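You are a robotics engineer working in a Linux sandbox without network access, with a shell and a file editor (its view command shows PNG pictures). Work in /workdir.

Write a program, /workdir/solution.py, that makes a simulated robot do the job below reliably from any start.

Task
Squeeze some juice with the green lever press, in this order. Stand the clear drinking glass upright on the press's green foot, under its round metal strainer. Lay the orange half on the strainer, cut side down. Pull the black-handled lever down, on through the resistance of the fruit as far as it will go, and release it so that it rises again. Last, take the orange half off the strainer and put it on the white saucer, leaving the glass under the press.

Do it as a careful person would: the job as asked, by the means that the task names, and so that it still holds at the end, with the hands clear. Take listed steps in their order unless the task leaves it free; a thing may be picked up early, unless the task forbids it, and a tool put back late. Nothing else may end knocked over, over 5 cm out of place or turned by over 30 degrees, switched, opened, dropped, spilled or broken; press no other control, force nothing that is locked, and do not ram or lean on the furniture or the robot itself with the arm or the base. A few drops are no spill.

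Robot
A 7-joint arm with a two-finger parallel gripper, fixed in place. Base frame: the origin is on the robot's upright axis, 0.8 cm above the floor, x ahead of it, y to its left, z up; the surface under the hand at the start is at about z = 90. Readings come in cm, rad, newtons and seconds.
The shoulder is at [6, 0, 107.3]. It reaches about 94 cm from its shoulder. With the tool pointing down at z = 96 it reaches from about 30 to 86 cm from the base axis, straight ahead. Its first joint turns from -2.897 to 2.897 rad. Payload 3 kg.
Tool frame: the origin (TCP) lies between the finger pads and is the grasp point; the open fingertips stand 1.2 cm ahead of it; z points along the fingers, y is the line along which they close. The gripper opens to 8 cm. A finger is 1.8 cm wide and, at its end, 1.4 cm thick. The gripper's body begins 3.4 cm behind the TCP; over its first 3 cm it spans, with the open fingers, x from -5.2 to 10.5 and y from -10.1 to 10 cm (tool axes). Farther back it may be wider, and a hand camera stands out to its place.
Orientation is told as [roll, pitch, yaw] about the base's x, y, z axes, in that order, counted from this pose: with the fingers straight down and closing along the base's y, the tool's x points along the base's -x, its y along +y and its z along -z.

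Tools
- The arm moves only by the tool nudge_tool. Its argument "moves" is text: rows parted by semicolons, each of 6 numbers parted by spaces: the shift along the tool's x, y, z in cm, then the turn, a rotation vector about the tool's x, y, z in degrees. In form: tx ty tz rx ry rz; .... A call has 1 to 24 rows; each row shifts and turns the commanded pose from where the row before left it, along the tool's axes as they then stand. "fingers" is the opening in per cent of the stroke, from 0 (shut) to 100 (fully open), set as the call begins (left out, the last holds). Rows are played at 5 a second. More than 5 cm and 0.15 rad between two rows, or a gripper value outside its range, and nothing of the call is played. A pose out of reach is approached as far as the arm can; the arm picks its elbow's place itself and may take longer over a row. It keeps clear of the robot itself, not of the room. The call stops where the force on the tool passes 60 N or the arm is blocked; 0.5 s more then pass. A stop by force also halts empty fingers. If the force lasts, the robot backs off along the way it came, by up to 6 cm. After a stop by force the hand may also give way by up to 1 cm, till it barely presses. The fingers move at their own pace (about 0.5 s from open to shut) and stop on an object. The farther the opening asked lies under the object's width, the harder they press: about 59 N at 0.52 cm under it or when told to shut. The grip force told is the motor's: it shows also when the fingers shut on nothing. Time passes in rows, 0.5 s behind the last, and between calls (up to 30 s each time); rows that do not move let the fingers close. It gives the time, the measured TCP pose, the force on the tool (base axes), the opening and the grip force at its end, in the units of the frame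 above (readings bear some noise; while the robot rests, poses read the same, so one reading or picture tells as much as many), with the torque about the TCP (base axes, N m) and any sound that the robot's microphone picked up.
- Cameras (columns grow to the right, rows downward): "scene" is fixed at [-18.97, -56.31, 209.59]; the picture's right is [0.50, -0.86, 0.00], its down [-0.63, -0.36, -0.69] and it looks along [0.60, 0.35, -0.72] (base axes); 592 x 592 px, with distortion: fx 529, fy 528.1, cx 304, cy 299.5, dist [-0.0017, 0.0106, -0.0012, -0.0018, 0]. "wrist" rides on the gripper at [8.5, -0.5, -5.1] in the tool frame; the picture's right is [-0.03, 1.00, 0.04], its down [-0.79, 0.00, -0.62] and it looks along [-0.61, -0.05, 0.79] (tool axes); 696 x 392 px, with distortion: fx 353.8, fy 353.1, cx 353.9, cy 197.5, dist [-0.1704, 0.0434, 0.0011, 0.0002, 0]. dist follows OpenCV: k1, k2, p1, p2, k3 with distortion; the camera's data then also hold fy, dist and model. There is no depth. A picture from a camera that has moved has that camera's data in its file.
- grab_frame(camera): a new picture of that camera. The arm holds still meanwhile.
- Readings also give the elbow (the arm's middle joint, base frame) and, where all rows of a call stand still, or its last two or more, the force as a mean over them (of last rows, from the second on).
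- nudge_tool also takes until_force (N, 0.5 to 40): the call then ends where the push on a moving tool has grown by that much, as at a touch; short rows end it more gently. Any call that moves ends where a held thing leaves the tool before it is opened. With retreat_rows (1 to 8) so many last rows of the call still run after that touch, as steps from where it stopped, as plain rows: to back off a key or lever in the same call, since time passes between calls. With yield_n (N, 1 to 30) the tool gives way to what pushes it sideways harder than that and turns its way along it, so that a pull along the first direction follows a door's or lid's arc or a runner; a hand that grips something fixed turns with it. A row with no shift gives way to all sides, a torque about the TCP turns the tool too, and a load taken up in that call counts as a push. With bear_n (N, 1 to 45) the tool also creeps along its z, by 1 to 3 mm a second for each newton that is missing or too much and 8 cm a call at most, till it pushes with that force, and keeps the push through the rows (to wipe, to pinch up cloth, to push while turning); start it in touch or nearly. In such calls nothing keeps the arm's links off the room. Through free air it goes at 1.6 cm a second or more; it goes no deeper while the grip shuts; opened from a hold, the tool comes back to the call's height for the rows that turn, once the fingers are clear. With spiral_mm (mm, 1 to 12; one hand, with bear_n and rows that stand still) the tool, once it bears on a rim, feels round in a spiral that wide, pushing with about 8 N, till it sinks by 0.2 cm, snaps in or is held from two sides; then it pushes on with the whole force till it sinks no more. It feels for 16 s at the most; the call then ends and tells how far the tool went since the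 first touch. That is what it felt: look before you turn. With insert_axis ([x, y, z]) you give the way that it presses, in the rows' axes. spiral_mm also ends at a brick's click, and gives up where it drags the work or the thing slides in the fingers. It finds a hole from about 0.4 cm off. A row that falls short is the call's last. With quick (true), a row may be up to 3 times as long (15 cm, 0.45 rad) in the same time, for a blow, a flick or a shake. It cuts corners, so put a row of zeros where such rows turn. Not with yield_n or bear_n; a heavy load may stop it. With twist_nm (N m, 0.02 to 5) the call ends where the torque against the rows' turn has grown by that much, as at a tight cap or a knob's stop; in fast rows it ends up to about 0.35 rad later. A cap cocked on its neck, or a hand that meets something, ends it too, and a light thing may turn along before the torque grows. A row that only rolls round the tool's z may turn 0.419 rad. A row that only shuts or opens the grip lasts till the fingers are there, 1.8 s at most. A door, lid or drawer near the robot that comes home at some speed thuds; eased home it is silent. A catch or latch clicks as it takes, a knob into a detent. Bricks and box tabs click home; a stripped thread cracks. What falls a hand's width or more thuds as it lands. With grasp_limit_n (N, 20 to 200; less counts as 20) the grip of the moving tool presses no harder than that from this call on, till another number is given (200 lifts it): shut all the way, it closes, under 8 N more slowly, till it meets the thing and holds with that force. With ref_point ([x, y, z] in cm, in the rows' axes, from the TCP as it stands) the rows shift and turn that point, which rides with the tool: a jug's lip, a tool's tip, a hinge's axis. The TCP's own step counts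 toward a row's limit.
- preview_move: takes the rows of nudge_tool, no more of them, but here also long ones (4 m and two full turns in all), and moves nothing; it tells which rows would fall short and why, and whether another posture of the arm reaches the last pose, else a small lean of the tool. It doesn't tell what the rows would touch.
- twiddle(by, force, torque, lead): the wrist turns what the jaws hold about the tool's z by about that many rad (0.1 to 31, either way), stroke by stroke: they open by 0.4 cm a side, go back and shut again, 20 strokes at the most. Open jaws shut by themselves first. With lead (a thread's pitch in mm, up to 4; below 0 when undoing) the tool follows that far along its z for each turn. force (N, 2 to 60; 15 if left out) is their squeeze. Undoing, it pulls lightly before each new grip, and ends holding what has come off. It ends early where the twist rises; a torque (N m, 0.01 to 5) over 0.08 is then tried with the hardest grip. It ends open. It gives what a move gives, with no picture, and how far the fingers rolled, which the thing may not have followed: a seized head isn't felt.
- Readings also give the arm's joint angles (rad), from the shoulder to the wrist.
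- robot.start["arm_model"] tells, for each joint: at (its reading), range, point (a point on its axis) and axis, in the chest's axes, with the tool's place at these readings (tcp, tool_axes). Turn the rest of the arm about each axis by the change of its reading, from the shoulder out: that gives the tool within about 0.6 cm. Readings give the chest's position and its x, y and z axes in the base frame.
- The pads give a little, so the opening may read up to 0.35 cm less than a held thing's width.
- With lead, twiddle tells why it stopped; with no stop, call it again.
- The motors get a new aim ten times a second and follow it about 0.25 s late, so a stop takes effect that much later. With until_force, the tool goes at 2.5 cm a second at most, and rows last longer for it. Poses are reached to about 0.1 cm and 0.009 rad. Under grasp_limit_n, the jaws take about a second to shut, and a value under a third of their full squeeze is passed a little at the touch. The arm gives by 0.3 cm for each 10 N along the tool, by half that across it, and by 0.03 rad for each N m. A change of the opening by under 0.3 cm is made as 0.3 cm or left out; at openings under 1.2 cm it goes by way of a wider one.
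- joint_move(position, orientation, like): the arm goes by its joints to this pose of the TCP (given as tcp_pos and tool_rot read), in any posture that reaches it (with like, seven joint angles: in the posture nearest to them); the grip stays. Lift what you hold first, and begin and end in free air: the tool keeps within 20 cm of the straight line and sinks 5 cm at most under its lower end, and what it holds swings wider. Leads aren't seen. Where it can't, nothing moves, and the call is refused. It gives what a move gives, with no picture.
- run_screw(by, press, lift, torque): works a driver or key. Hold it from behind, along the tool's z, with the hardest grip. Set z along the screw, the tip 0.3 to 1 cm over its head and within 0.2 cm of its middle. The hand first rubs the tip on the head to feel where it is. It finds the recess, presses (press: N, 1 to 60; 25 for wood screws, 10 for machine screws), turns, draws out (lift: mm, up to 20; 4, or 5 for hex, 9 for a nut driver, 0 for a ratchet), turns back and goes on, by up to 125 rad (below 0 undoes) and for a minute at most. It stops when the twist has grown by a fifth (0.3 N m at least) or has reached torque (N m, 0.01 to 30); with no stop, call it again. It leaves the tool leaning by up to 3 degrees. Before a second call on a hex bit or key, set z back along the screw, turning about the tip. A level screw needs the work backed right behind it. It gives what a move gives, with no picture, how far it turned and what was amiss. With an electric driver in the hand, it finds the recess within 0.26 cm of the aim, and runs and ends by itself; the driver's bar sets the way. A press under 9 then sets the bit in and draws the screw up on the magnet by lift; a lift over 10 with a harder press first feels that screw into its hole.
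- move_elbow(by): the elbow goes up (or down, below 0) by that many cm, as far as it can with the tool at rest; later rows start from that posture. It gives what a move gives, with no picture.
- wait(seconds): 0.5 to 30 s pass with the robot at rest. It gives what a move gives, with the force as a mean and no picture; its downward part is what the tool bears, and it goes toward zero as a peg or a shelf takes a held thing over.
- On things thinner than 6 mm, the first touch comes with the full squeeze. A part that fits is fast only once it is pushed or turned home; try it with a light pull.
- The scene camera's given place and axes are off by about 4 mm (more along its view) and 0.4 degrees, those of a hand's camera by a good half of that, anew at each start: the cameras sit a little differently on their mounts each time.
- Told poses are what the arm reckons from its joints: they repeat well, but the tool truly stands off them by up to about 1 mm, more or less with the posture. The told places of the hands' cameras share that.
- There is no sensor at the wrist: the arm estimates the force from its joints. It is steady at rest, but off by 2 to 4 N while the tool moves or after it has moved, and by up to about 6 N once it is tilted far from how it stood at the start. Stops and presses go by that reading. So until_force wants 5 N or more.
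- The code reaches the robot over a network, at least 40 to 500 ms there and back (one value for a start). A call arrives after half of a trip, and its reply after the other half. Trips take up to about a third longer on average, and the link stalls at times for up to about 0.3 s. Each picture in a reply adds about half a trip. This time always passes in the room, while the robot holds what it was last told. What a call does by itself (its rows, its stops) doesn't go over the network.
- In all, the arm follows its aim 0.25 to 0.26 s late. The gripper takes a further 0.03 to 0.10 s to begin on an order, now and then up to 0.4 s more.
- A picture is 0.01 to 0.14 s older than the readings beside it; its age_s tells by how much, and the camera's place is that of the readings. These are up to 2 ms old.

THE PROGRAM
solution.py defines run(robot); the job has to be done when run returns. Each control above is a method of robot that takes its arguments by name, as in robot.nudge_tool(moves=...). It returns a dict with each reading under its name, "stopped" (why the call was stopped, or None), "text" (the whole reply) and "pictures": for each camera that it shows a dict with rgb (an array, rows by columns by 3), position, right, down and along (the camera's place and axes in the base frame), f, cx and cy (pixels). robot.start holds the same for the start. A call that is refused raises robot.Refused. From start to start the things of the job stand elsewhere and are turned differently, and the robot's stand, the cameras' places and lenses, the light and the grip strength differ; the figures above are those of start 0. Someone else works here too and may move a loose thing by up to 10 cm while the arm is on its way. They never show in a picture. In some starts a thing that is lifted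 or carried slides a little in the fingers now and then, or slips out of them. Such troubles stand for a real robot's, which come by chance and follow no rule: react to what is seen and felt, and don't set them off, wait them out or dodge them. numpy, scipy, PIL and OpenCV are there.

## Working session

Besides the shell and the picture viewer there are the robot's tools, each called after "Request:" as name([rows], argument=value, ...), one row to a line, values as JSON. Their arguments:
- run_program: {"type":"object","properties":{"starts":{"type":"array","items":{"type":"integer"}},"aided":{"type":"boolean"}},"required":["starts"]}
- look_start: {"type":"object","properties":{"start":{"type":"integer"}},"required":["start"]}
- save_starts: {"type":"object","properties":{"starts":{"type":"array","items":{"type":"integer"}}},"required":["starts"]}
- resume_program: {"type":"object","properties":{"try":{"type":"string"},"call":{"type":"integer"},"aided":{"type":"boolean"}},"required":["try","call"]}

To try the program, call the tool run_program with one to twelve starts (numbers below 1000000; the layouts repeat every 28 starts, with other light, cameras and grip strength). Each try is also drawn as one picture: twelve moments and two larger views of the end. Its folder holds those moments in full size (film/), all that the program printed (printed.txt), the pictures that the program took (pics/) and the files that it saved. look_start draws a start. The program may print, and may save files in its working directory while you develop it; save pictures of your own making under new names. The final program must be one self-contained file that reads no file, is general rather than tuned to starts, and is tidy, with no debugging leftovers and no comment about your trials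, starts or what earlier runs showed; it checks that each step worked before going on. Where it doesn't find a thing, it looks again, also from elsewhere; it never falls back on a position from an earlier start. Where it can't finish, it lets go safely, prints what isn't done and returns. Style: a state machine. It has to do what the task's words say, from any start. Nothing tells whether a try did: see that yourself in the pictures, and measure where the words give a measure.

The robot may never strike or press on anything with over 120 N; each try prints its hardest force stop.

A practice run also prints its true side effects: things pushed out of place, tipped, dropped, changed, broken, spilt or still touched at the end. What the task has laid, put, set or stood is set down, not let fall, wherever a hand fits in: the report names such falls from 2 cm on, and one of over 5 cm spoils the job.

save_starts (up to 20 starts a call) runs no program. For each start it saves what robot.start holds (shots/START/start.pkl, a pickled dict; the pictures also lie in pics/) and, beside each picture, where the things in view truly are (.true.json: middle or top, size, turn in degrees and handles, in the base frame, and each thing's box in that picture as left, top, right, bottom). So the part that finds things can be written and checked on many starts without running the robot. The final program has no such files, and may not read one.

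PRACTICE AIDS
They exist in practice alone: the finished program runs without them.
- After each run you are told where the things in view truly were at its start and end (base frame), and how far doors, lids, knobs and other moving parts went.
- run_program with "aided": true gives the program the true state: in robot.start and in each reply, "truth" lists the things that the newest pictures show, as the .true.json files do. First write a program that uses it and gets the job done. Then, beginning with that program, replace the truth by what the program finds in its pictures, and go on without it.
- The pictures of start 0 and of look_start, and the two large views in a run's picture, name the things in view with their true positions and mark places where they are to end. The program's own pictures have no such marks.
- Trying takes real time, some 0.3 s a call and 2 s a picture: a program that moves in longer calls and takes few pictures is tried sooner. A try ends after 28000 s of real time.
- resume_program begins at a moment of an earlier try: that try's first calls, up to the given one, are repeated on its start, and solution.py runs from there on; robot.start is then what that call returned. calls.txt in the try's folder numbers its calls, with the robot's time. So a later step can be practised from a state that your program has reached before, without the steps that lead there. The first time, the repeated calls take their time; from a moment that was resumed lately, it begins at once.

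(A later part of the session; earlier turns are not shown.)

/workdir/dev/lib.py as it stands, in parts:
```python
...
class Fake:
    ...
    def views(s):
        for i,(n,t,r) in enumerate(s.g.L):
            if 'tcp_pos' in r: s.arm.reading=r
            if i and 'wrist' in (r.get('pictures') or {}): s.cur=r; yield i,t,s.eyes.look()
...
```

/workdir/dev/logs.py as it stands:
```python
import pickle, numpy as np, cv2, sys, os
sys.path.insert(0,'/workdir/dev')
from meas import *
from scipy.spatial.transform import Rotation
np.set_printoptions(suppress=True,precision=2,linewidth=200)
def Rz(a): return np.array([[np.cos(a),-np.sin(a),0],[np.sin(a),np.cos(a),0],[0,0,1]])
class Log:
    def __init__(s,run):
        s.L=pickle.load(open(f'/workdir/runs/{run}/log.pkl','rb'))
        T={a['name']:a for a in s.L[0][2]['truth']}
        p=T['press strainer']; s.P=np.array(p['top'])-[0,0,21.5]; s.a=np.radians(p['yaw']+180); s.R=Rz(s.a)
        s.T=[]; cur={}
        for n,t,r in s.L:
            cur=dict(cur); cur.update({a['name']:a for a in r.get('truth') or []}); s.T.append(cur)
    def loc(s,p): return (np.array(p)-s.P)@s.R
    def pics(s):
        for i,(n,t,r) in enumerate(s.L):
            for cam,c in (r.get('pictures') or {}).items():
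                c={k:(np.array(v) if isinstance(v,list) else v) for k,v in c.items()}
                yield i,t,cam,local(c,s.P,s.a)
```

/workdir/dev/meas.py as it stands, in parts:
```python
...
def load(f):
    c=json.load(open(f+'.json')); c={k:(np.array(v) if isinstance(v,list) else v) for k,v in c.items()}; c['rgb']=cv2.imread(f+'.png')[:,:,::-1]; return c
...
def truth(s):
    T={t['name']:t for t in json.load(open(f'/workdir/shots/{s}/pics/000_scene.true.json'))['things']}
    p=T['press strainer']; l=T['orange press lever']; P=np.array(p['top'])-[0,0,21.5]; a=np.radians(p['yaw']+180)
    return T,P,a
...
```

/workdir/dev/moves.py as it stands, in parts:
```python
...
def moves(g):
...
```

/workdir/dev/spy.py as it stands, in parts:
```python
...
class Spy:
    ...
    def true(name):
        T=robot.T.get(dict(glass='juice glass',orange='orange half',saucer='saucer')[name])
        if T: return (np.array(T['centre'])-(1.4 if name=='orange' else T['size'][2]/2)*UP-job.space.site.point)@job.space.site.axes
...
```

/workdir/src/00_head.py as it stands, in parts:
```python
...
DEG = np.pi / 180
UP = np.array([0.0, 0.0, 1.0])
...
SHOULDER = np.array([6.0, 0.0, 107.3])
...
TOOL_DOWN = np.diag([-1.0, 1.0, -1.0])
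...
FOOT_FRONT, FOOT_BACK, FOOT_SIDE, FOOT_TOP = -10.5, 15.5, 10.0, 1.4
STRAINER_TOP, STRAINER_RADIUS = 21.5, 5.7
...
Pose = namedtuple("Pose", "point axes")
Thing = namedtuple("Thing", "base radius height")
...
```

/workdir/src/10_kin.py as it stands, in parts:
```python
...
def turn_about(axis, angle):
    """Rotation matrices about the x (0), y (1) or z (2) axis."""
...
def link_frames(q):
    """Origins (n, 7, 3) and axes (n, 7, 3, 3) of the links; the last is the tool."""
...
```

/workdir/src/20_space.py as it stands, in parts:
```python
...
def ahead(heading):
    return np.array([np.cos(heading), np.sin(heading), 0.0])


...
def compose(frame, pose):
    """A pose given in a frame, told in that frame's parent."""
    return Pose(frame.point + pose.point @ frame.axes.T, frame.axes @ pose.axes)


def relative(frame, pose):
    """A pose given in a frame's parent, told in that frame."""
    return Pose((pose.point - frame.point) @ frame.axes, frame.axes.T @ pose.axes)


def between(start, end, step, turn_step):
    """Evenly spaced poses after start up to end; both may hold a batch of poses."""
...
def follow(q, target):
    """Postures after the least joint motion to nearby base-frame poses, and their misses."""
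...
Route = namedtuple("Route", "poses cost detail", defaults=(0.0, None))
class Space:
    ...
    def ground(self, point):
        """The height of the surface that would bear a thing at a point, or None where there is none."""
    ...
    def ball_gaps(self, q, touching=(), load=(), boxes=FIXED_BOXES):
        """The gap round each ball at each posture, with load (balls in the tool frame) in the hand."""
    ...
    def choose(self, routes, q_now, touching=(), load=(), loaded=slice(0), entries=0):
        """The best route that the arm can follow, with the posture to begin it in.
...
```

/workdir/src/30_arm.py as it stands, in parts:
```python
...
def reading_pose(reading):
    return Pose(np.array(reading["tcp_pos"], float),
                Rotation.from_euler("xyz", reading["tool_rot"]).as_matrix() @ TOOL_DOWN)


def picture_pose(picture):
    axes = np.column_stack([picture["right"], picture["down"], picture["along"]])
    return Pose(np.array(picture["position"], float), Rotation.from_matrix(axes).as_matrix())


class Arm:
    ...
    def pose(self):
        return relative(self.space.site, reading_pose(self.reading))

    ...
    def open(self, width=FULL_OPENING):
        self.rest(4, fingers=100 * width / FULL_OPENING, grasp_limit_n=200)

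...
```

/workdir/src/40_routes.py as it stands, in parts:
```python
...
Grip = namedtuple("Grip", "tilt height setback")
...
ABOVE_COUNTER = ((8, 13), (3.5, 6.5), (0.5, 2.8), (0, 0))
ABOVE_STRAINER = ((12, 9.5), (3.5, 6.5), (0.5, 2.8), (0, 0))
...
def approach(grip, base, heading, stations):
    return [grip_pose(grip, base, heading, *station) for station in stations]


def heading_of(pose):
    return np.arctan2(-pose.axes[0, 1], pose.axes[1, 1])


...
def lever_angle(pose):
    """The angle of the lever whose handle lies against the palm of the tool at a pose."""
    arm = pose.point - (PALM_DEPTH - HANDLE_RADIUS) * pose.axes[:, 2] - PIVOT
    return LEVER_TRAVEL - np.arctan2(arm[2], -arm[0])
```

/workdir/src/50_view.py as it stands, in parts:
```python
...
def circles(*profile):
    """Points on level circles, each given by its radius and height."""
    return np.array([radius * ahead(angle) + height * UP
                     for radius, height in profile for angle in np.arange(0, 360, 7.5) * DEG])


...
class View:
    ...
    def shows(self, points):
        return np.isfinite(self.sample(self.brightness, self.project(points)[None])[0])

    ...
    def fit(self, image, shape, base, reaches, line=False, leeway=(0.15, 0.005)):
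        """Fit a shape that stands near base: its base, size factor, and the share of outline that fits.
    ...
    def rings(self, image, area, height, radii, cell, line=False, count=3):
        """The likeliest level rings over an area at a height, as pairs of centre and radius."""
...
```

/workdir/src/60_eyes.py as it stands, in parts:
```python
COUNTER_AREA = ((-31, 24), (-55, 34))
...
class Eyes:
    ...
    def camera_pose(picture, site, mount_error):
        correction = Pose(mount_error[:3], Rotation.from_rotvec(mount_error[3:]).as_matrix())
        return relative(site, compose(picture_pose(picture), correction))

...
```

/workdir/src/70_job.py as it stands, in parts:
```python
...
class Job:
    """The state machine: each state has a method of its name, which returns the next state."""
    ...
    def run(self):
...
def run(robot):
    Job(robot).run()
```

```bash
cd /workdir && cat dev/meas.py | head -40; cat dev/plantest.py | head -24; sed -n 12,24p runs/013_start1/out.txt; python3 - <<'E'
import json,glob
for s in range(28):
    T={}
    for f in glob.glob(f'/workdir/shots/{s}/**/*.true.json',recursive=True):
        d=json.load(open(f)); d=d if isinstance(d,list) else d.get('things',d)
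        T.update({a['name']:a for a in d})
    print(s,[n for n in ('juice glass','orange half','saucer','press strainer') if n not in T],end='; ')
E
```

```text
import numpy as np, cv2, json
def load(f):
    c=json.load(open(f+'.json')); c={k:(np.array(v) if isinstance(v,list) else v) for k,v in c.items()}; c['rgb']=cv2.imread(f+'.png')[:,:,::-1]; return c
def proj(c,P):
    d=np.asarray(P,float)-c['position']; z=d@c['along']; x=d@c['right']/z; y=d@c['down']/z
    k1,k2,p1,p2,k3=c['dist']; r=x*x+y*y; g=1+k1*r+k2*r*r+k3*r**3
    return np.stack([c['f']*(x*g+2*p1*x*y+p2*(r+2*x*x))+c['cx'],c['fy']*(y*g+p1*(r+2*y*y)+2*p2*x*y)+c['cy']],-1)
def rect(c,O,U,V,ur,vr,s,grid=1,lab=None):
    u=np.arange(ur[0],ur[1],1/s); v=np.arange(vr[1],vr[0],-1/s)
    P=np.array(O)+u[None,:,None]*np.array(U)+v[:,None,None]*np.array(V)
    m=proj(c,P).astype(np.float32)
    im=cv2.remap(np.ascontiguousarray(c['rgb'][:,:,::-1]),m[...,0],m[...,1],cv2.INTER_CUBIC)
    ov=im.copy()
    for a in np.arange(np.ceil(ur[0]/grid)*grid,ur[1],grid):
        x=int(round((a-ur[0])*s)); cv2.line(ov,(x,0),(x,len(v)),(255,255,0),1); cv2.putText(im,'%g'%a,(x+1,10),0,0.35,(0,255,255));cv2.putText(ov,'%g'%a,(x+1,10),0,0.35,(0,255,255))
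    for a in np.arange(np.ceil(vr[0]/grid)*grid,vr[1],grid):
        y=int(round((vr[1]-a)*s)); cv2.line(ov,(0,y),(len(u),y),(255,255,0),1); cv2.putText(im,'%g'%a,(1,y-1),0,0.35,(0,255,255));cv2.putText(ov,'%g'%a,(1,y-1),0,0.35,(0,255,255))
    return cv2.addWeighted(im,0.7,ov,0.3,0)
def tile(ims,cols):
    h=max(i.shape[0] for i in ims);w=max(i.shape[1] for i in ims)
    rows=-(-len(ims)//cols); G=np.zeros((rows*h,cols*w,3),np.uint8)
    for k,i in enumerate(ims): G[k//cols*h:k//cols*h+i.shape[0],k%cols*w:k%cols*w+i.shape[1]]=i
    return G
def truth(s):
    T={t['name']:t for t in json.load(open(f'/workdir/shots/{s}/pics/000_scene.true.json'))['things']}
    p=T['press strainer']; l=T['orange press lever']; P=np.array(p['top'])-[0,0,21.5]; a=np.radians(p['yaw']+180)
    return T,P,a
def local(c,P,a):
    R=np.array([[np.cos(a),np.sin(a),0],[-np.sin(a),np.cos(a),0],[0,0,1]])
    c=dict(c); c['position']=R@(c['position']-P)
    for k in ('right','down','along'): c[k]=R@c[k]
    return c
def shot(s,cam='scene'):
    T,P,a=truth(s); return local(load(f'/workdir/shots/{s}/pics/000_{cam}'),P,a)
import sys,pickle,time,json
sys.path.insert(0,'/workdir/dev')
import meas
exec(''.join(open(f'/workdir/src/{f}.py').read() for f in ('00_head','10_kin','20_space','30_arm','40_routes')))
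np.set_printoptions(suppress=True,precision=2,linewidth=200)
for s in map(int,sys.argv[1:]):
    T,P,a=meas.truth(s); st=pickle.load(open(f'/workdir/shots/{s}/start.pkl','rb'))
    sp=Space(st['arm_model']['range'],relative(reading_pose(st),picture_pose(st['pictures']['wrist'])))
    sp.site=Pose(P,turn_about(2,a)); loc=lambda p:((np.array(p)-P)@sp.site.axes)*[1,1,0]
    g=T['juice glass']; G=Thing(loc(g['centre']),sum(g['size'][:2])/4,g['size'][2])
    O=Thing(loc(T['orange half']['centre']),3.5,3.5); S=Thing(loc(T['saucer']['centre']),7.5,1.9)
    sp.things=dict(glass=G,orange=O,saucer=S); q=np.array(st['joint angles'])
    t=time.time(); out=[s,'c0 %.1f'%sp.clearance(q)[0]]
    grip=low_glass_grip(G,sp.balls[-1,1:])
    ok=[h for h in range(-180,180,15) if sp.choose([Route(glass_approach(grip,G.base,h*DEG))],q,('glass',),entries=6)[0]]
    out+=['G',G.base[:2],round(grip.tilt/DEG),ok]
    ok2=[h for h in range(-90,91,15) if sp.choose([Route([grip_pose(grip,FOOT_TOP*UP,h*DEG,9,4)]+glass_delivery(grip,h*DEG))],q,('glass',),entries=6)[0]]
    out+=['D',ok2]
    og=Grip(23*DEG,1.9,0)
    ok3=[h for h in range(-180,180,15) if sp.choose([Route(orange_approach(og,S.base+.5*UP,h*DEG))],q,('saucer',),entries=6)[0]]
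    out+=['S',ok3]
    print(*out,'%.1fs'%(time.time()-t))
[34] 49s STAGE_GLASS tcp [-17.68 -27.42   8.83] h 80 w 6.46 F [-1. -0.  3.]
   STOP nudge_tool 53.3 stopped in row 7: the held thing left the tool; the commanded pose is now t [-1.1, -0.3, 2.0]
STAGE_GLASS: stopped in row 7: the held thing left the tool; the commanded pose is now the measured one
[36] 53s RECOVER tcp [-10.36 -16.77  12.36] h 67 w 2.96 F [-1. -0.  2.]
[39] 60s SURVEY tcp [-13.07 -23.2   25.4 ] h 67 w 7.96 F [2. 2. 2.]
   [61] find glass [0.96, 0.96, 0.97, 0.82] [-13.11 -19.74   0.  ] err [-0.28 -0.03 -0.04]
   [61] find saucer [1.0, 1.0, 0.8, 1.0] [ 1.85 16.29  0.  ] err [-0.32 -0.34 -0.09]
   [61] find orange [0.84, 0, 0.98, 0.9] [-21.88  20.72   0.  ] err [-0.13  0.16 -0.04]
[62] 86s TAKE_GLASS tcp [-13.01 -16.01  29.03] h 45 w 7.96 F [-2. -0.  1.]
   [67] find glass [0.9] [-13.02 -19.93   0.  ] err [-0.19 -0.23 -0.04]
   [69] find glass [0.81] [-13.03 -19.89   0.  ] err [-0.21 -0.18 -0.04]
   [71] sees_glass_walls True [1. 1.]
   [73] grasp glass tilt 32 6.37 36.6 [-12.93 -19.71   0.04]
0 []; 1 []; 2 []; 3 []; 4 []; 5 []; 6 []; 7 []; 8 []; 9 []; 10 []; 11 []; 12 []; 13 []; 14 []; 15 []; 16 []; 17 []; 18 []; 19 []; 20 []; 21 []; 22 []; 23 []; 24 []; 25 []; 26 []; 27 []; 
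```

```bash
cd /workdir && cat > dev/mock.py <<'E'
"""kinematic mock: python3 dev/mock.py first last [move prob] [v]"""
import sys,io,contextlib; sys.path.insert(0,'/workdir/dev')
import os; os.environ['OMP_NUM_THREADS']=os.environ['OPENBLAS_NUM_THREADS']='1'
from lib import *
class Mock:
    class Refused(Exception): pass
    def __init__(s,seed,pm):
        s.rng=r=np.random.default_rng(seed); n=seed%40
        T,P,a=meas.truth(n); s.start=st=pickle.load(open(f'/workdir/shots/{n}/start.pkl','rb'))
        loc=lambda p:((np.array(p)-P)@turn_about(2,a))*[1,1,0]
        g=T['juice glass']; s.T=dict(glass=Thing(loc(g['centre']),g['size'][0]/2,g['size'][2]),orange=Thing(loc(T['orange half']['centre']),3.6,3.55),saucer=Thing(loc(T['saucer']['centre']),7.5,1.9))
        if seed>=40:
            P=P+r.normal(0,1,3)*[1,1,0]; P[2]=r.uniform(89,91); a+=r.normal(0,1)*DEG
            s.T['glass']=s.T['glass']._replace(radius=r.uniform(3.2,3.88),height=r.uniform(9.3,10.7))
        s.site=Pose(P,turn_about(2,a)); s.q=np.array(st['joint angles']); s.w=8.0; s.gf=0; s.t=0; s.held=None; s.lever=False
        s.aim=s.fk(); s.mount=relative(reading_pose(st),picture_pose(st['pictures']['wrist']))
        s.start=dict(st,**s.read()); s.pm=pm; s.moved=set(); s.notes=[]
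    def fk(s): o,a=link_frames(s.q); return Pose(o[0,6],a[0,6])
    def read(s,stop=None):
        p=s.fk(); F=np.zeros(3)
        if s.lever: F=UP*np.interp(lever_angle(relative(s.site,p))/DEG,[0,60,66],[5,25,57])
        return {'tcp_pos':p.point,'tool_rot':Rotation.from_matrix(p.axes@TOOL_DOWN).as_euler('xyz'),'ft_force':F,'gripper_width':s.w,'gripper_force':s.gf,'joint angles':s.q.copy(),'stopped':stop,'time_s':s.t}
    def coworker(s):
        p=relative(s.site,s.fk()).point
        for n,t in s.T.items():
            if n not in s.moved and n!=s.held and np.linalg.norm(p-t.base)<22:
                s.moved.add(n)
                if s.rng.random()<s.pm:
                    for _ in range(30):
                        b=t.base+s.rng.uniform(4,10)*ahead(s.rng.uniform(0,7))
                        B=np.array([[(-10.5,15.5),(-10,10)],[(-19.5,21),(31.7,57)],[(-10,16),(-51.5,-26.5)],[(28,60),(-99,99)],[(-99,-31),(-99,99)],[(-31,30),(48,150)],[(-27,-8),(-85,-55)]])
                        d=np.linalg.norm(np.maximum(np.maximum(B[...,0]-b[:2],b[:2]-B[...,1]),0),axis=1).min()
                        if d>t.radius+0.5 and all(np.linalg.norm(o.base-b)>o.radius+t.radius+1 for m,o in s.T.items() if m!=n):
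                            s.T[n]=t._replace(base=b); s.notes.append(f'{n}->{b[:2].round(0)}'); break
    def nudge_tool(s,moves,fingers=None,until_force=None,**k):
        rows=np.array([r.split() for r in moves.split(';')],float); stop=None
        p=relative(s.site,s.fk())
        if fingers==0:
            n=min(('glass','orange'),key=lambda n:np.linalg.norm(s.T[n].base+s.T[n].height*.7*UP-p.point))
            if np.hypot(*(s.T[n].base-p.point)[:2])<2: s.held=n; s.off=(s.T[n].base-p.point)@p.axes; s.w=6.3; s.gf=20
            else: s.w=0
        elif fingers is not None:
            s.w=fingers*.08; s.gf=0; s.lever=s.w<2
            if s.held:
                b=p.point+p.axes@s.off; b[2]=s.sp.ground(b) or 0; s.T[s.held]=s.T[s.held]._replace(base=b); s.held=None
        if until_force==6: rows=rows[:max(len(rows)-(4 if s.held else 6),0)]; stop='force'
        for r in rows:
            new=compose(s.aim,Pose(r[:3],Rotation.from_rotvec(r[3:],degrees=True).as_matrix()))
            for t in between(s.aim,new,1,0.05): s.q=np.clip(follow(s.q[None],t)[0][0],*s.sp.limits.T)
            s.aim=new; s.t+=max(0.2,np.linalg.norm(r[:3])/2.5 if until_force else 0)
            if np.linalg.norm(s.fk().point-new.point)>0.3: s.notes.append('SHORT '+s.state)
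            s.watch()
        s.t+=0.8; s.coworker(); return s.read(stop)
    def watch(s):
        keep=s.sp.things; s.sp.things={n:t._replace(radius=t.radius-.9,height=t.height-(1.5 if n=='saucer' else .4)) for n,t in s.T.items() if n!=s.held}
        p=relative(s.site,s.fk()).point
        near=[n for n,t in s.T.items() if n!='saucer' and np.hypot(*(t.base-p)[:2])<6]
        g=s.sp.ball_gaps(s.q,near+['lever']*('LEVER' in s.state or s.lever))[0]; s.sp.things=keep
        if g.min()<-0.3 and s.state!='FIND_PRESS': s.notes.append(f'HIT {s.state} ball{g.argmin()}')
    def joint_move(s,position,orientation,like):
        for q in np.linspace(s.q,like,6)[1:]: s.q=q; s.watch()
        s.q=s.q+s.rng.normal(0,0.04,7); s.aim=reading_pose(dict(tcp_pos=position,tool_rot=orientation))
        for _ in range(3): s.q=follow(s.q[None],s.aim)[0][0]
        s.t+=1.3; return s.read()
    def grab_frame(s,camera):
        c=compose(s.fk(),s.mount); p=dict(s.start['pictures']['wrist'],position=c.point,right=c.axes[:,0],down=c.axes[:,1],along=c.axes[:,2]); return dict(s.read(),pictures={'wrist':p})
def trial(seed,pm,verbose=False):
    m=Mock(seed,pm); job=Job(m); m.sp=job.space; e=job.eyes; m.state=''; cpu={}
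    lib_=sys.modules['lib']; lib_.find_press=lambda v:m.site
    def register(v): e.foot_traces.append(0); return True
    def mg(v): e.sizes['glass']=m.T['glass'][1:]; e.models['glass']=1
    def sightings(n,v):
        t=m.T[n]; ring=t.base+circles((t.radius,t.height if n!='orange' else 1.2)); ray=ring.mean(0)-v.pose.point
        if v.shows(ring).mean()>0.5 and -ray[2]>0.38*np.linalg.norm(ray): yield 0.9,t.base+m.rng.normal(0,0.05,3)*[1,1,0]
    e.register=register; e.measure_glass=mg; e.sightings=sightings; e.sees_glass_walls=lambda *a:True; e.sees_juice=lambda v:True; e.sees_lever_up=lambda *a:True
    for st in State:
        n=st.name.lower()
        if hasattr(job,n):
            def g(f=getattr(job,n),st=st):
                m.state=st.name; t=time.process_time()
                if verbose: print(f' {m.t:.0f}',st.name,job.arm.pose.point,round(heading_of(job.arm.pose)/DEG),m.q)
                try: return f()
                finally: cpu[st.name]=cpu.get(st.name,0)+time.process_time()-t
            setattr(job,n,g)
    out=io.StringIO(); T0={n:t.base[:2].round(0) for n,t in m.T.items()}
    with contextlib.redirect_stdout(sys.stdout if verbose else out): job.run()
    L=out.getvalue().splitlines(); notes=list(dict.fromkeys(m.notes))
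    bad=len(L)>1 or any(n[0] in 'HS' for n in notes)
    if bad or verbose: print(seed,'FAIL' if L and L[-1][0]=='N' else 'ok',f'{m.t:.0f}s cpu {sum(cpu.values()):.0f}',*T0.values(),notes,{l[:70]:L.count(l) for l in L[:-1]},flush=True)
    return m,job,cpu
if __name__=='__main__':
    a=sys.argv; C=[]
    for seed in (range(int(a[1]),int(a[2])) if ',' not in a[1] else map(int,a[1].strip(',').split(','))):
        m,j,c=trial(seed,float(a[3]),len(a)>4); C.append((m.t,sum(c.values())))
    print('median/max time,cpu',np.median(C,0),np.max(C,0))
E
cat > dev/mock2.sh <<'E'
#!/bin/bash
h=$(( ($1+$2)/2 )); cd /workdir
python3 dev/mock.py $1 $h $3 > /tmp/m1.txt 2>&1 & python3 dev/mock.py $h $2 $3 > /tmp/m2.txt 2>&1; wait; cat /tmp/m1.txt /tmp/m2.txt
E
chmod +x dev/mock2.sh; time dev/mock2.sh 0 40 0
```

```text
0 FAIL 581s cpu 11 [-15. -39.] [-22.  21.] [ 6. 24.] [] {'LOAD_ORANGE: no free way for the orange': 10}
1 ok 226s cpu 4 [-17. -27.] [-22.  20.] [ 2. 17.] [] {'DBG handle [-0.68 -0.43 -0.24]': 1}
2 ok 230s cpu 3 [ -2. -18.] [-20.  19.] [16. 16.] [] {'DBG handle [-0.3  -0.08  0.07]': 1}
3 ok 227s cpu 4 [-19. -35.] [-21.  20.] [ 2. 18.] [] {'DBG handle [-0.23  0.01  0.1 ]': 1}
4 ok 225s cpu 3 [  1. -18.] [-21.  19.] [ 0. 21.] [] {'DBG handle [-0.07  0.    0.06]': 1}
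5 ok 251s cpu 4 [-21. -25.] [-22.  19.] [13. 23.] [] {'DBG handle [-0.15  0.01  0.3 ]': 1}
6 ok 229s cpu 3 [-22. -14.] [-21.  21.] [-22.   4.] [] {'DBG handle [-0.92 -0.69 -0.42]': 1}
7 ok 225s cpu 3 [-17.  -2.] [-22.  21.] [-5. 19.] [] {'DBG handle [-0.24 -0.05  0.01]': 1}
8 ok 223s cpu 3 [ -4. -20.] [-22.  20.] [ 4. 23.] [] {'DBG handle [-0.69 -0.23 -0.03]': 1}
9 ok 229s cpu 4 [-15. -40.] [-22.  20.] [-4. 24.] [] {'DBG handle [-1.17 -0.66  0.4 ]': 1}
10 ok 242s cpu 4 [-18. -20.] [-21.  19.] [-1. 16.] [] {'DBG handle [-1.23 -0.29  0.24]': 1}
11 ok 246s cpu 7 [-24. -30.] [-21.  20.] [ 6. 19.] [] {'DBG handle [-0.16  0.07  0.16]': 1}
12 ok 226s cpu 4 [-22. -10.] [-21.  19.] [-23.   6.] [] {'DBG handle [-0.27 -0.13 -0.02]': 1}
13 ok 230s cpu 6 [-26. -21.] [-22.  20.] [ 3. 18.] [] {'DBG handle [-0.96 -0.61 -0.37]': 1}
14 ok 225s cpu 4 [ -7. -22.] [-23.  20.] [-3. 21.] [] {'DBG handle [-0.05  0.02  0.1 ]': 1}
15 ok 233s cpu 3 [  6. -17.] [-21.  21.] [-20.   8.] [] {'DBG handle [-0.14 -0.03  0.1 ]': 1}
16 FAIL 636s cpu 13 [-18.   1.] [-20.  21.] [16. 19.] [] {'DBG handle [-0.39 -0.33 -0.3 ]': 1, 'SERVE_ORANGE: no free way for the orange': 10}
17 ok 228s cpu 4 [-12. -23.] [-21.  19.] [ 1. 18.] [] {'DBG handle [-0.16 -0.    0.09]': 1}
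18 ok 233s cpu 5 [-15. -13.] [-22.  20.] [-1. 22.] [] {'DBG handle [-0.03  0.29  0.49]': 1}
19 ok 223s cpu 5 [-22.   5.] [-22.  21.] [ 5. 23.] [] {'DBG handle [-0.14  0.09  0.18]': 1}
median/max time,cpu [229.03   3.71] [636.38  12.64]
20 ok 231s cpu 3 [-25. -35.] [-22.  19.] [ 8. 17.] [] {'DBG handle [-0.28 -0.03  0.02]': 1}
21 FAIL 570s cpu 12 [-14. -25.] [-20.  20.] [12. 24.] [] {'DBG handle [-1.03 -0.37  0.03]': 1, 'SERVE_ORANGE: no free way for the orange': 10}
22 ok 229s cpu 4 [-23. -12.] [-21.  20.] [-2. 24.] [] {'DBG handle [-0.08 -0.02  0.05]': 1}
23 ok 247s cpu 4 [ -3. -18.] [-22.  19.] [15. 22.] [] {'DBG handle [-0.11 -0.03  0.22]': 1}
24 ok 231s cpu 3 [  2. -13.] [-21.  21.] [-0. 18.] [] {'DBG handle [-0.7  -0.43  0.3 ]': 1}
25 FAIL 597s cpu 10 [-18.  -2.] [-21.  21.] [11. 17.] [] {'DBG handle [-0.41 -0.04  0.02]': 1, 'SERVE_ORANGE: no free way for the orange': 10}
26 ok 230s cpu 4 [-17.   5.] [-21.  19.] [13. 21.] [] {'DBG handle [-0.37 -0.15  0.17]': 1}
27 ok 240s cpu 4 [-18. -27.] [-20.  19.] [-5. 19.] [] {'DBG handle [-0.1   0.19  0.35]': 1}
28 FAIL 576s cpu 10 [-15. -39.] [-22.  21.] [ 6. 24.] [] {'LOAD_ORANGE: no free way for the orange': 10}
29 ok 227s cpu 4 [-17. -27.] [-22.  20.] [ 2. 17.] [] {'DBG handle [-0.7  -0.29 -0.21]': 1}
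30 ok 233s cpu 3 [ -2. -18.] [-20.  19.] [16. 16.] [] {'DBG handle [-0.34 -0.21  0.05]': 1}
31 ok 225s cpu 4 [-19. -35.] [-21.  20.] [ 2. 18.] [] {'DBG handle [-0.12 -0.05  0.01]': 1}
32 ok 224s cpu 3 [  1. -18.] [-21.  19.] [ 0. 21.] [] {'DBG handle [-0.06 -0.    0.06]': 1}
33 ok 248s cpu 4 [-21. -25.] [-22.  19.] [13. 23.] [] {'DBG handle [-0.26 -0.1   0.14]': 1}
34 ok 229s cpu 4 [-22. -14.] [-21.  21.] [-22.   4.] [] {'DBG handle [-0.65 -0.34 -0.23]': 1}
35 ok 226s cpu 4 [-17.  -2.] [-22.  21.] [-5. 19.] [] {'DBG handle [-0.29  0.04  0.1 ]': 1}
36 ok 224s cpu 4 [ -4. -20.] [-22.  20.] [ 4. 23.] [] {'DBG handle [-1.23 -0.3  -0.09]': 1}
37 ok 230s cpu 4 [-15. -40.] [-22.  20.] [-4. 24.] [] {'DBG handle [-1.2  -0.65  0.33]': 1}
38 ok 226s cpu 4 [-18. -20.] [-21.  19.] [-1. 17.] [] {'DBG handle [-1.2  -0.27 -0.14]': 1}
39 ok 240s cpu 7 [-24. -30.] [-21.  20.] [ 6. 19.] [] {'DBG handle [-0.26  0.02  0.09]': 1}
median/max time,cpu [230.83   3.83] [596.65  12.38]
real	1m41.787s
user	3m16.260s
sys	0m0.869s
```

```bash
cd /workdir && cat > /tmp/t1.py <<'E'
import sys; sys.path.insert(0,'/workdir/dev')
from mock import *
def show(sp,q,base,way,touch):
    for tilt in (5,14,23,32,41,50):
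        g=Grip(tilt*DEG,2.1,0)
        print('   tilt',tilt,[h for h in range(-120,121,10) if sp.choose([Route(approach(g,base,h*DEG,way))],q,touch,entries=8)[0]])
for s in (0,16,21,25):
    m=Mock(s,0); j=Job(m); sp=j.space; sp.site=m.site; sp.things.update(m.T); sp.things['glass']=m.T['glass']._replace(base=FOOT_TOP*UP)
    print(s,'shoulder',relative(m.site,Pose(SHOULDER,np.eye(3))).point,'saucer',m.T['saucer'].base,'dist',np.linalg.norm(compose(m.site,Pose(m.T['saucer'].base,np.eye(3))).point[:2]-SHOULDER[:2]))
    print(' strainer'); show(sp,m.q,STRAINER_TOP*UP,ABOVE_STRAINER,('orange',))
    if s==0: print(' orange'); show(sp,m.q,m.T['orange'].base,ABOVE_COUNTER,('orange',))
    else: print(' saucer'); show(sp,m.q,m.T['saucer'].base+0.4*UP,ABOVE_COUNTER,('orange','saucer'))
E
python3 /tmp/t1.py
```

```text
0 shoulder [-51.11   9.81  18.1 ] saucer [ 6.01 24.16  0.  ] dist 58.88785952978763
 strainer
   tilt 5 []
   tilt 14 []
   tilt 23 [-40, -30, -20, -10, 0, 10, 20, 30, 40]
   tilt 32 [-60, -50, -40, -30, -20, -10, 0, 10, 20, 30, 40, 50, 60]
   tilt 41 [-70, -60, -50, -40, -30, -20, -10, 0, 10, 20, 30, 40, 50, 60, 70]
   tilt 50 [-70, -60, -50, -40, -30, -20, -10, 0, 10, 20, 30, 40, 50, 60, 70]
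 orange
   tilt 5 [-100, -90, -80, -70, -60, -50, -40, -30, -20, 70, 80, 90, 100, 110, 120]
   tilt 14 [-90, -80, -70, -60, 70, 100, 110, 120]
   tilt 23 [-80, -70, 80, 90, 100, 110, 120]
   tilt 32 [-70, 90, 100, 110, 120]
   tilt 41 []
   tilt 50 []
16 shoulder [-54.81   9.05  17.7 ] saucer [16.38 18.89  0.  ] dist 71.8618814114966
 strainer
   tilt 5 []
   tilt 14 []
   tilt 23 [-40, -30, -20, -10, 0, 10, 20, 30, 40]
   tilt 32 [-60, -50, -40, -30, -20, -10, 0, 10, 20, 30, 40, 50, 60]
   tilt 41 [-70, -60, -50, -40, -30, -20, -10, 0, 10, 20, 30, 40, 50, 60, 70]
   tilt 50 [-70, -60, -50, -40, -30, -20, -10, 0, 10, 20, 30, 40, 50, 60, 70]
 saucer
   tilt 5 [-10, 0, 10, 20, 30]
   tilt 14 [-10, 0, 10, 20]
   tilt 23 [-10, 0, 10, 20]
   tilt 32 [-10, 0, 10]
   tilt 41 []
   tilt 50 []
21 shoulder [-55.29  -5.52  17.2 ] saucer [12.4  24.09  0.  ] dist 73.88870008330096
 strainer
   tilt 5 []
   tilt 14 []
   tilt 23 [-40, -30, -20, -10, 0, 10, 20, 30, 40]
   tilt 32 [-60, -50, -40, -30, -20, -10, 0, 10, 20, 30, 40, 50, 60]
   tilt 41 [-70, -60, -50, -40, -30, -20, -10, 0, 10, 20, 30, 40, 50, 60, 70]
   tilt 50 [-70, -60, -50, -40, -30, -20, -10, 0, 10, 20, 30, 40, 50, 60, 70]
 saucer
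   tilt 5 [40, 50, 80, 110, 120]
   tilt 14 [30, 40, 50, 110]
   tilt 23 [30, 40]
   tilt 32 [20, 30, 40]
   tilt 41 []
   tilt 50 []
25 shoulder [-51.66  42.42  16.7 ] saucer [11.33 17.2   0.  ] dist 67.85609773631253
 strainer
   tilt 5 []
   tilt 14 []
   tilt 23 [-40, -30, -20, -10, 0, 10, 20, 30, 40]
   tilt 32 [-60, -50, -40, -30, -20, -10, 0, 10, 20, 30, 40, 50]
   tilt 41 [-70, -60, -50, -40, -30, -20, -10, 0, 10, 20, 30, 40, 50]
   tilt 50 [-70, -60, -50, -40, -30, -20, -10, 0, 10, 20, 30, 40, 50]
 saucer
   tilt 5 [-20, -10]
   tilt 14 [-20, -10]
   tilt 23 [-20, -10]
   tilt 32 [-20, -10]
   tilt 41 []
   tilt 50 []
```

```bash
cd /workdir && cat > /tmp/t2.py <<'E'
import sys; sys.path.insert(0,'/workdir/dev')
from lib import *
for run in sys.argv[1:]:
    f=Fake(run); V=[]
    for i,t,v in f.views():
        if t not in('survey','take_glass'): break
        if t=='survey' and len(f.eyes.foot_traces)<4: print(i,'reg',f.eyes.register(v),end='; ')
        V.append((i,t,v))
    T=f.g.T[0]['juice glass']; print(run,T['size'])
    for i,t,view in V:
        view.pose=f.eyes.camera_pose(view.picture,f.sp.site,f.eyes.mount_error)
        tr=f.true(i,'glass')+T['size'][2]*UP
        for centre, radius in view.rings(view.brightness, COUNTER_AREA, 10., np.arange(2.7, 4.1, 0.1), 0.1, True):
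            centre, factor, share = view.fit(view.brightness, circles((radius, 0)), centre, (0.4, 0.25), True, (0.01, 0.1))
            e=view.pose.point; k=(tr[2]-e[2])/(centre[2]-e[2]); c=e+k*(centre-e)
            if np.linalg.norm(c-tr)<3 or share>.6: print(' ',i,t,'eye-tr',e-tr,'err',(c-tr)[:2],'r %.2f share %.2f'%(radius*factor*k,share))
E
python3 /tmp/t2.py 013_start9 013_start3 013_start5
```

```text
4 reg True; 9 reg True; 15 reg False; 19 reg True; 24 reg True; 013_start9 [7.6, 7.3, 10.2]
  4 survey eye-tr [-13.89  43.22  36.42] err [8.72 9.93] r 3.53 share 1.00
  4 survey eye-tr [-13.89  43.22  36.42] err [-8.15 56.37] r 3.01 share 0.75
  4 survey eye-tr [-13.89  43.22  36.42] err [-1.75 73.46] r 2.92 share 0.62
  9 survey eye-tr [-6.27 60.99 25.5 ] err [ 8.96 17.18] r 3.27 share 0.94
  15 survey eye-tr [-13.54  13.43  34.56] err [-0.18 -0.05] r 3.65 share 0.97
  15 survey eye-tr [-13.54  13.43  34.56] err [8.52 4.12] r 3.51 share 0.94
  15 survey eye-tr [-13.54  13.43  34.56] err [-9.42 -9.12] r 2.84 share 0.70
  19 survey eye-tr [-5.14 16.3  22.73] err [ 0.3  63.12] r 2.73 share 0.71
  24 survey eye-tr [-3.47 21.96 29.68] err [-0.24 -0.06] r 3.66 share 1.00
  24 survey eye-tr [-3.47 21.96 29.68] err [10.05  6.38] r 3.38 share 0.90
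  32 take_glass eye-tr [-11.9   14.47  17.8 ] err [-0.15  0.26] r 3.66 share 0.96
  32 take_glass eye-tr [-11.9   14.47  17.8 ] err [5.49 6.12] r 2.94 share 0.75
  34 take_glass eye-tr [-8.35 10.23 10.28] err [-0.12  0.19] r 3.67 share 0.79
6 reg True; 10 reg True; 16 reg True; 21 reg True; 013_start3 [6.8, 6.5, 10.4]
  6 survey eye-tr [-9.21 38.84 35.48] err [12.72  5.33] r 3.51 share 0.96
  6 survey eye-tr [-9.21 38.84 35.48] err [-2.97 51.58] r 2.99 share 0.70
  10 survey eye-tr [-1.98 56.19 25.05] err [12.92 12.44] r 3.27 share 1.00
  16 survey eye-tr [-9.11  9.05 33.96] err [-0.11 -0.02] r 3.26 share 0.97
  16 survey eye-tr [-9.11  9.05 33.96] err [12.47 -0.54] r 3.49 share 0.82
  16 survey eye-tr [-9.11  9.05 33.96] err [-3.06 44.72] r 2.79 share 0.64
  26 survey eye-tr [ 0.91 17.18 28.75] err [14.06  1.8 ] r 3.37 share 0.85
  26 survey eye-tr [ 0.91 17.18 28.75] err [-0.17 -0.04] r 3.29 share 0.98
  32 take_glass eye-tr [-11.4  -13.09  16.67] err [-0.06 -0.05] r 3.29 share 0.99
  32 take_glass eye-tr [-11.4  -13.09  16.67] err [ 7.83 -6.7 ] r 2.86 share 0.79
  34 take_glass eye-tr [-7.87 -8.79  9.19] err [-0.04  0.07] r 3.30 share 0.76
6 reg True; 11 reg True; 17 reg False; 22 reg True; 013_start5 [6.8, 6.4, 9.4]
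  6 survey eye-tr [-6.52 25.28 35.58] err [0.   0.11] r 3.21 share 1.00
  6 survey eye-tr [-6.52 25.28 35.58] err [14.82 -6.23] r 3.56 share 0.97
  6 survey eye-tr [-6.52 25.28 35.58] err [-2.41 40.17] r 3.05 share 0.76
  11 survey eye-tr [-0.58 45.55 25.96] err [14.91  0.6 ] r 3.35 share 0.96
  17 survey eye-tr [-7.92 -1.53 34.77] err [-0.03 -0.05] r 3.20 share 0.95
  17 survey eye-tr [-7.92 -1.53 34.77] err [ 14.46 -11.25] r 3.57 share 0.93
  28 take_glass eye-tr [ -3.49 -17.12  16.62] err [ 0.07 -0.15] r 3.22 share 0.97
  28 take_glass eye-tr [ -3.49 -17.12  16.62] err [ 12.03 -14.74] r 2.94 share 0.80
  30 take_glass eye-tr [ -2.52 -11.7    9.08] err [ 0.05 -0.21] r 3.19 share 0.82
```

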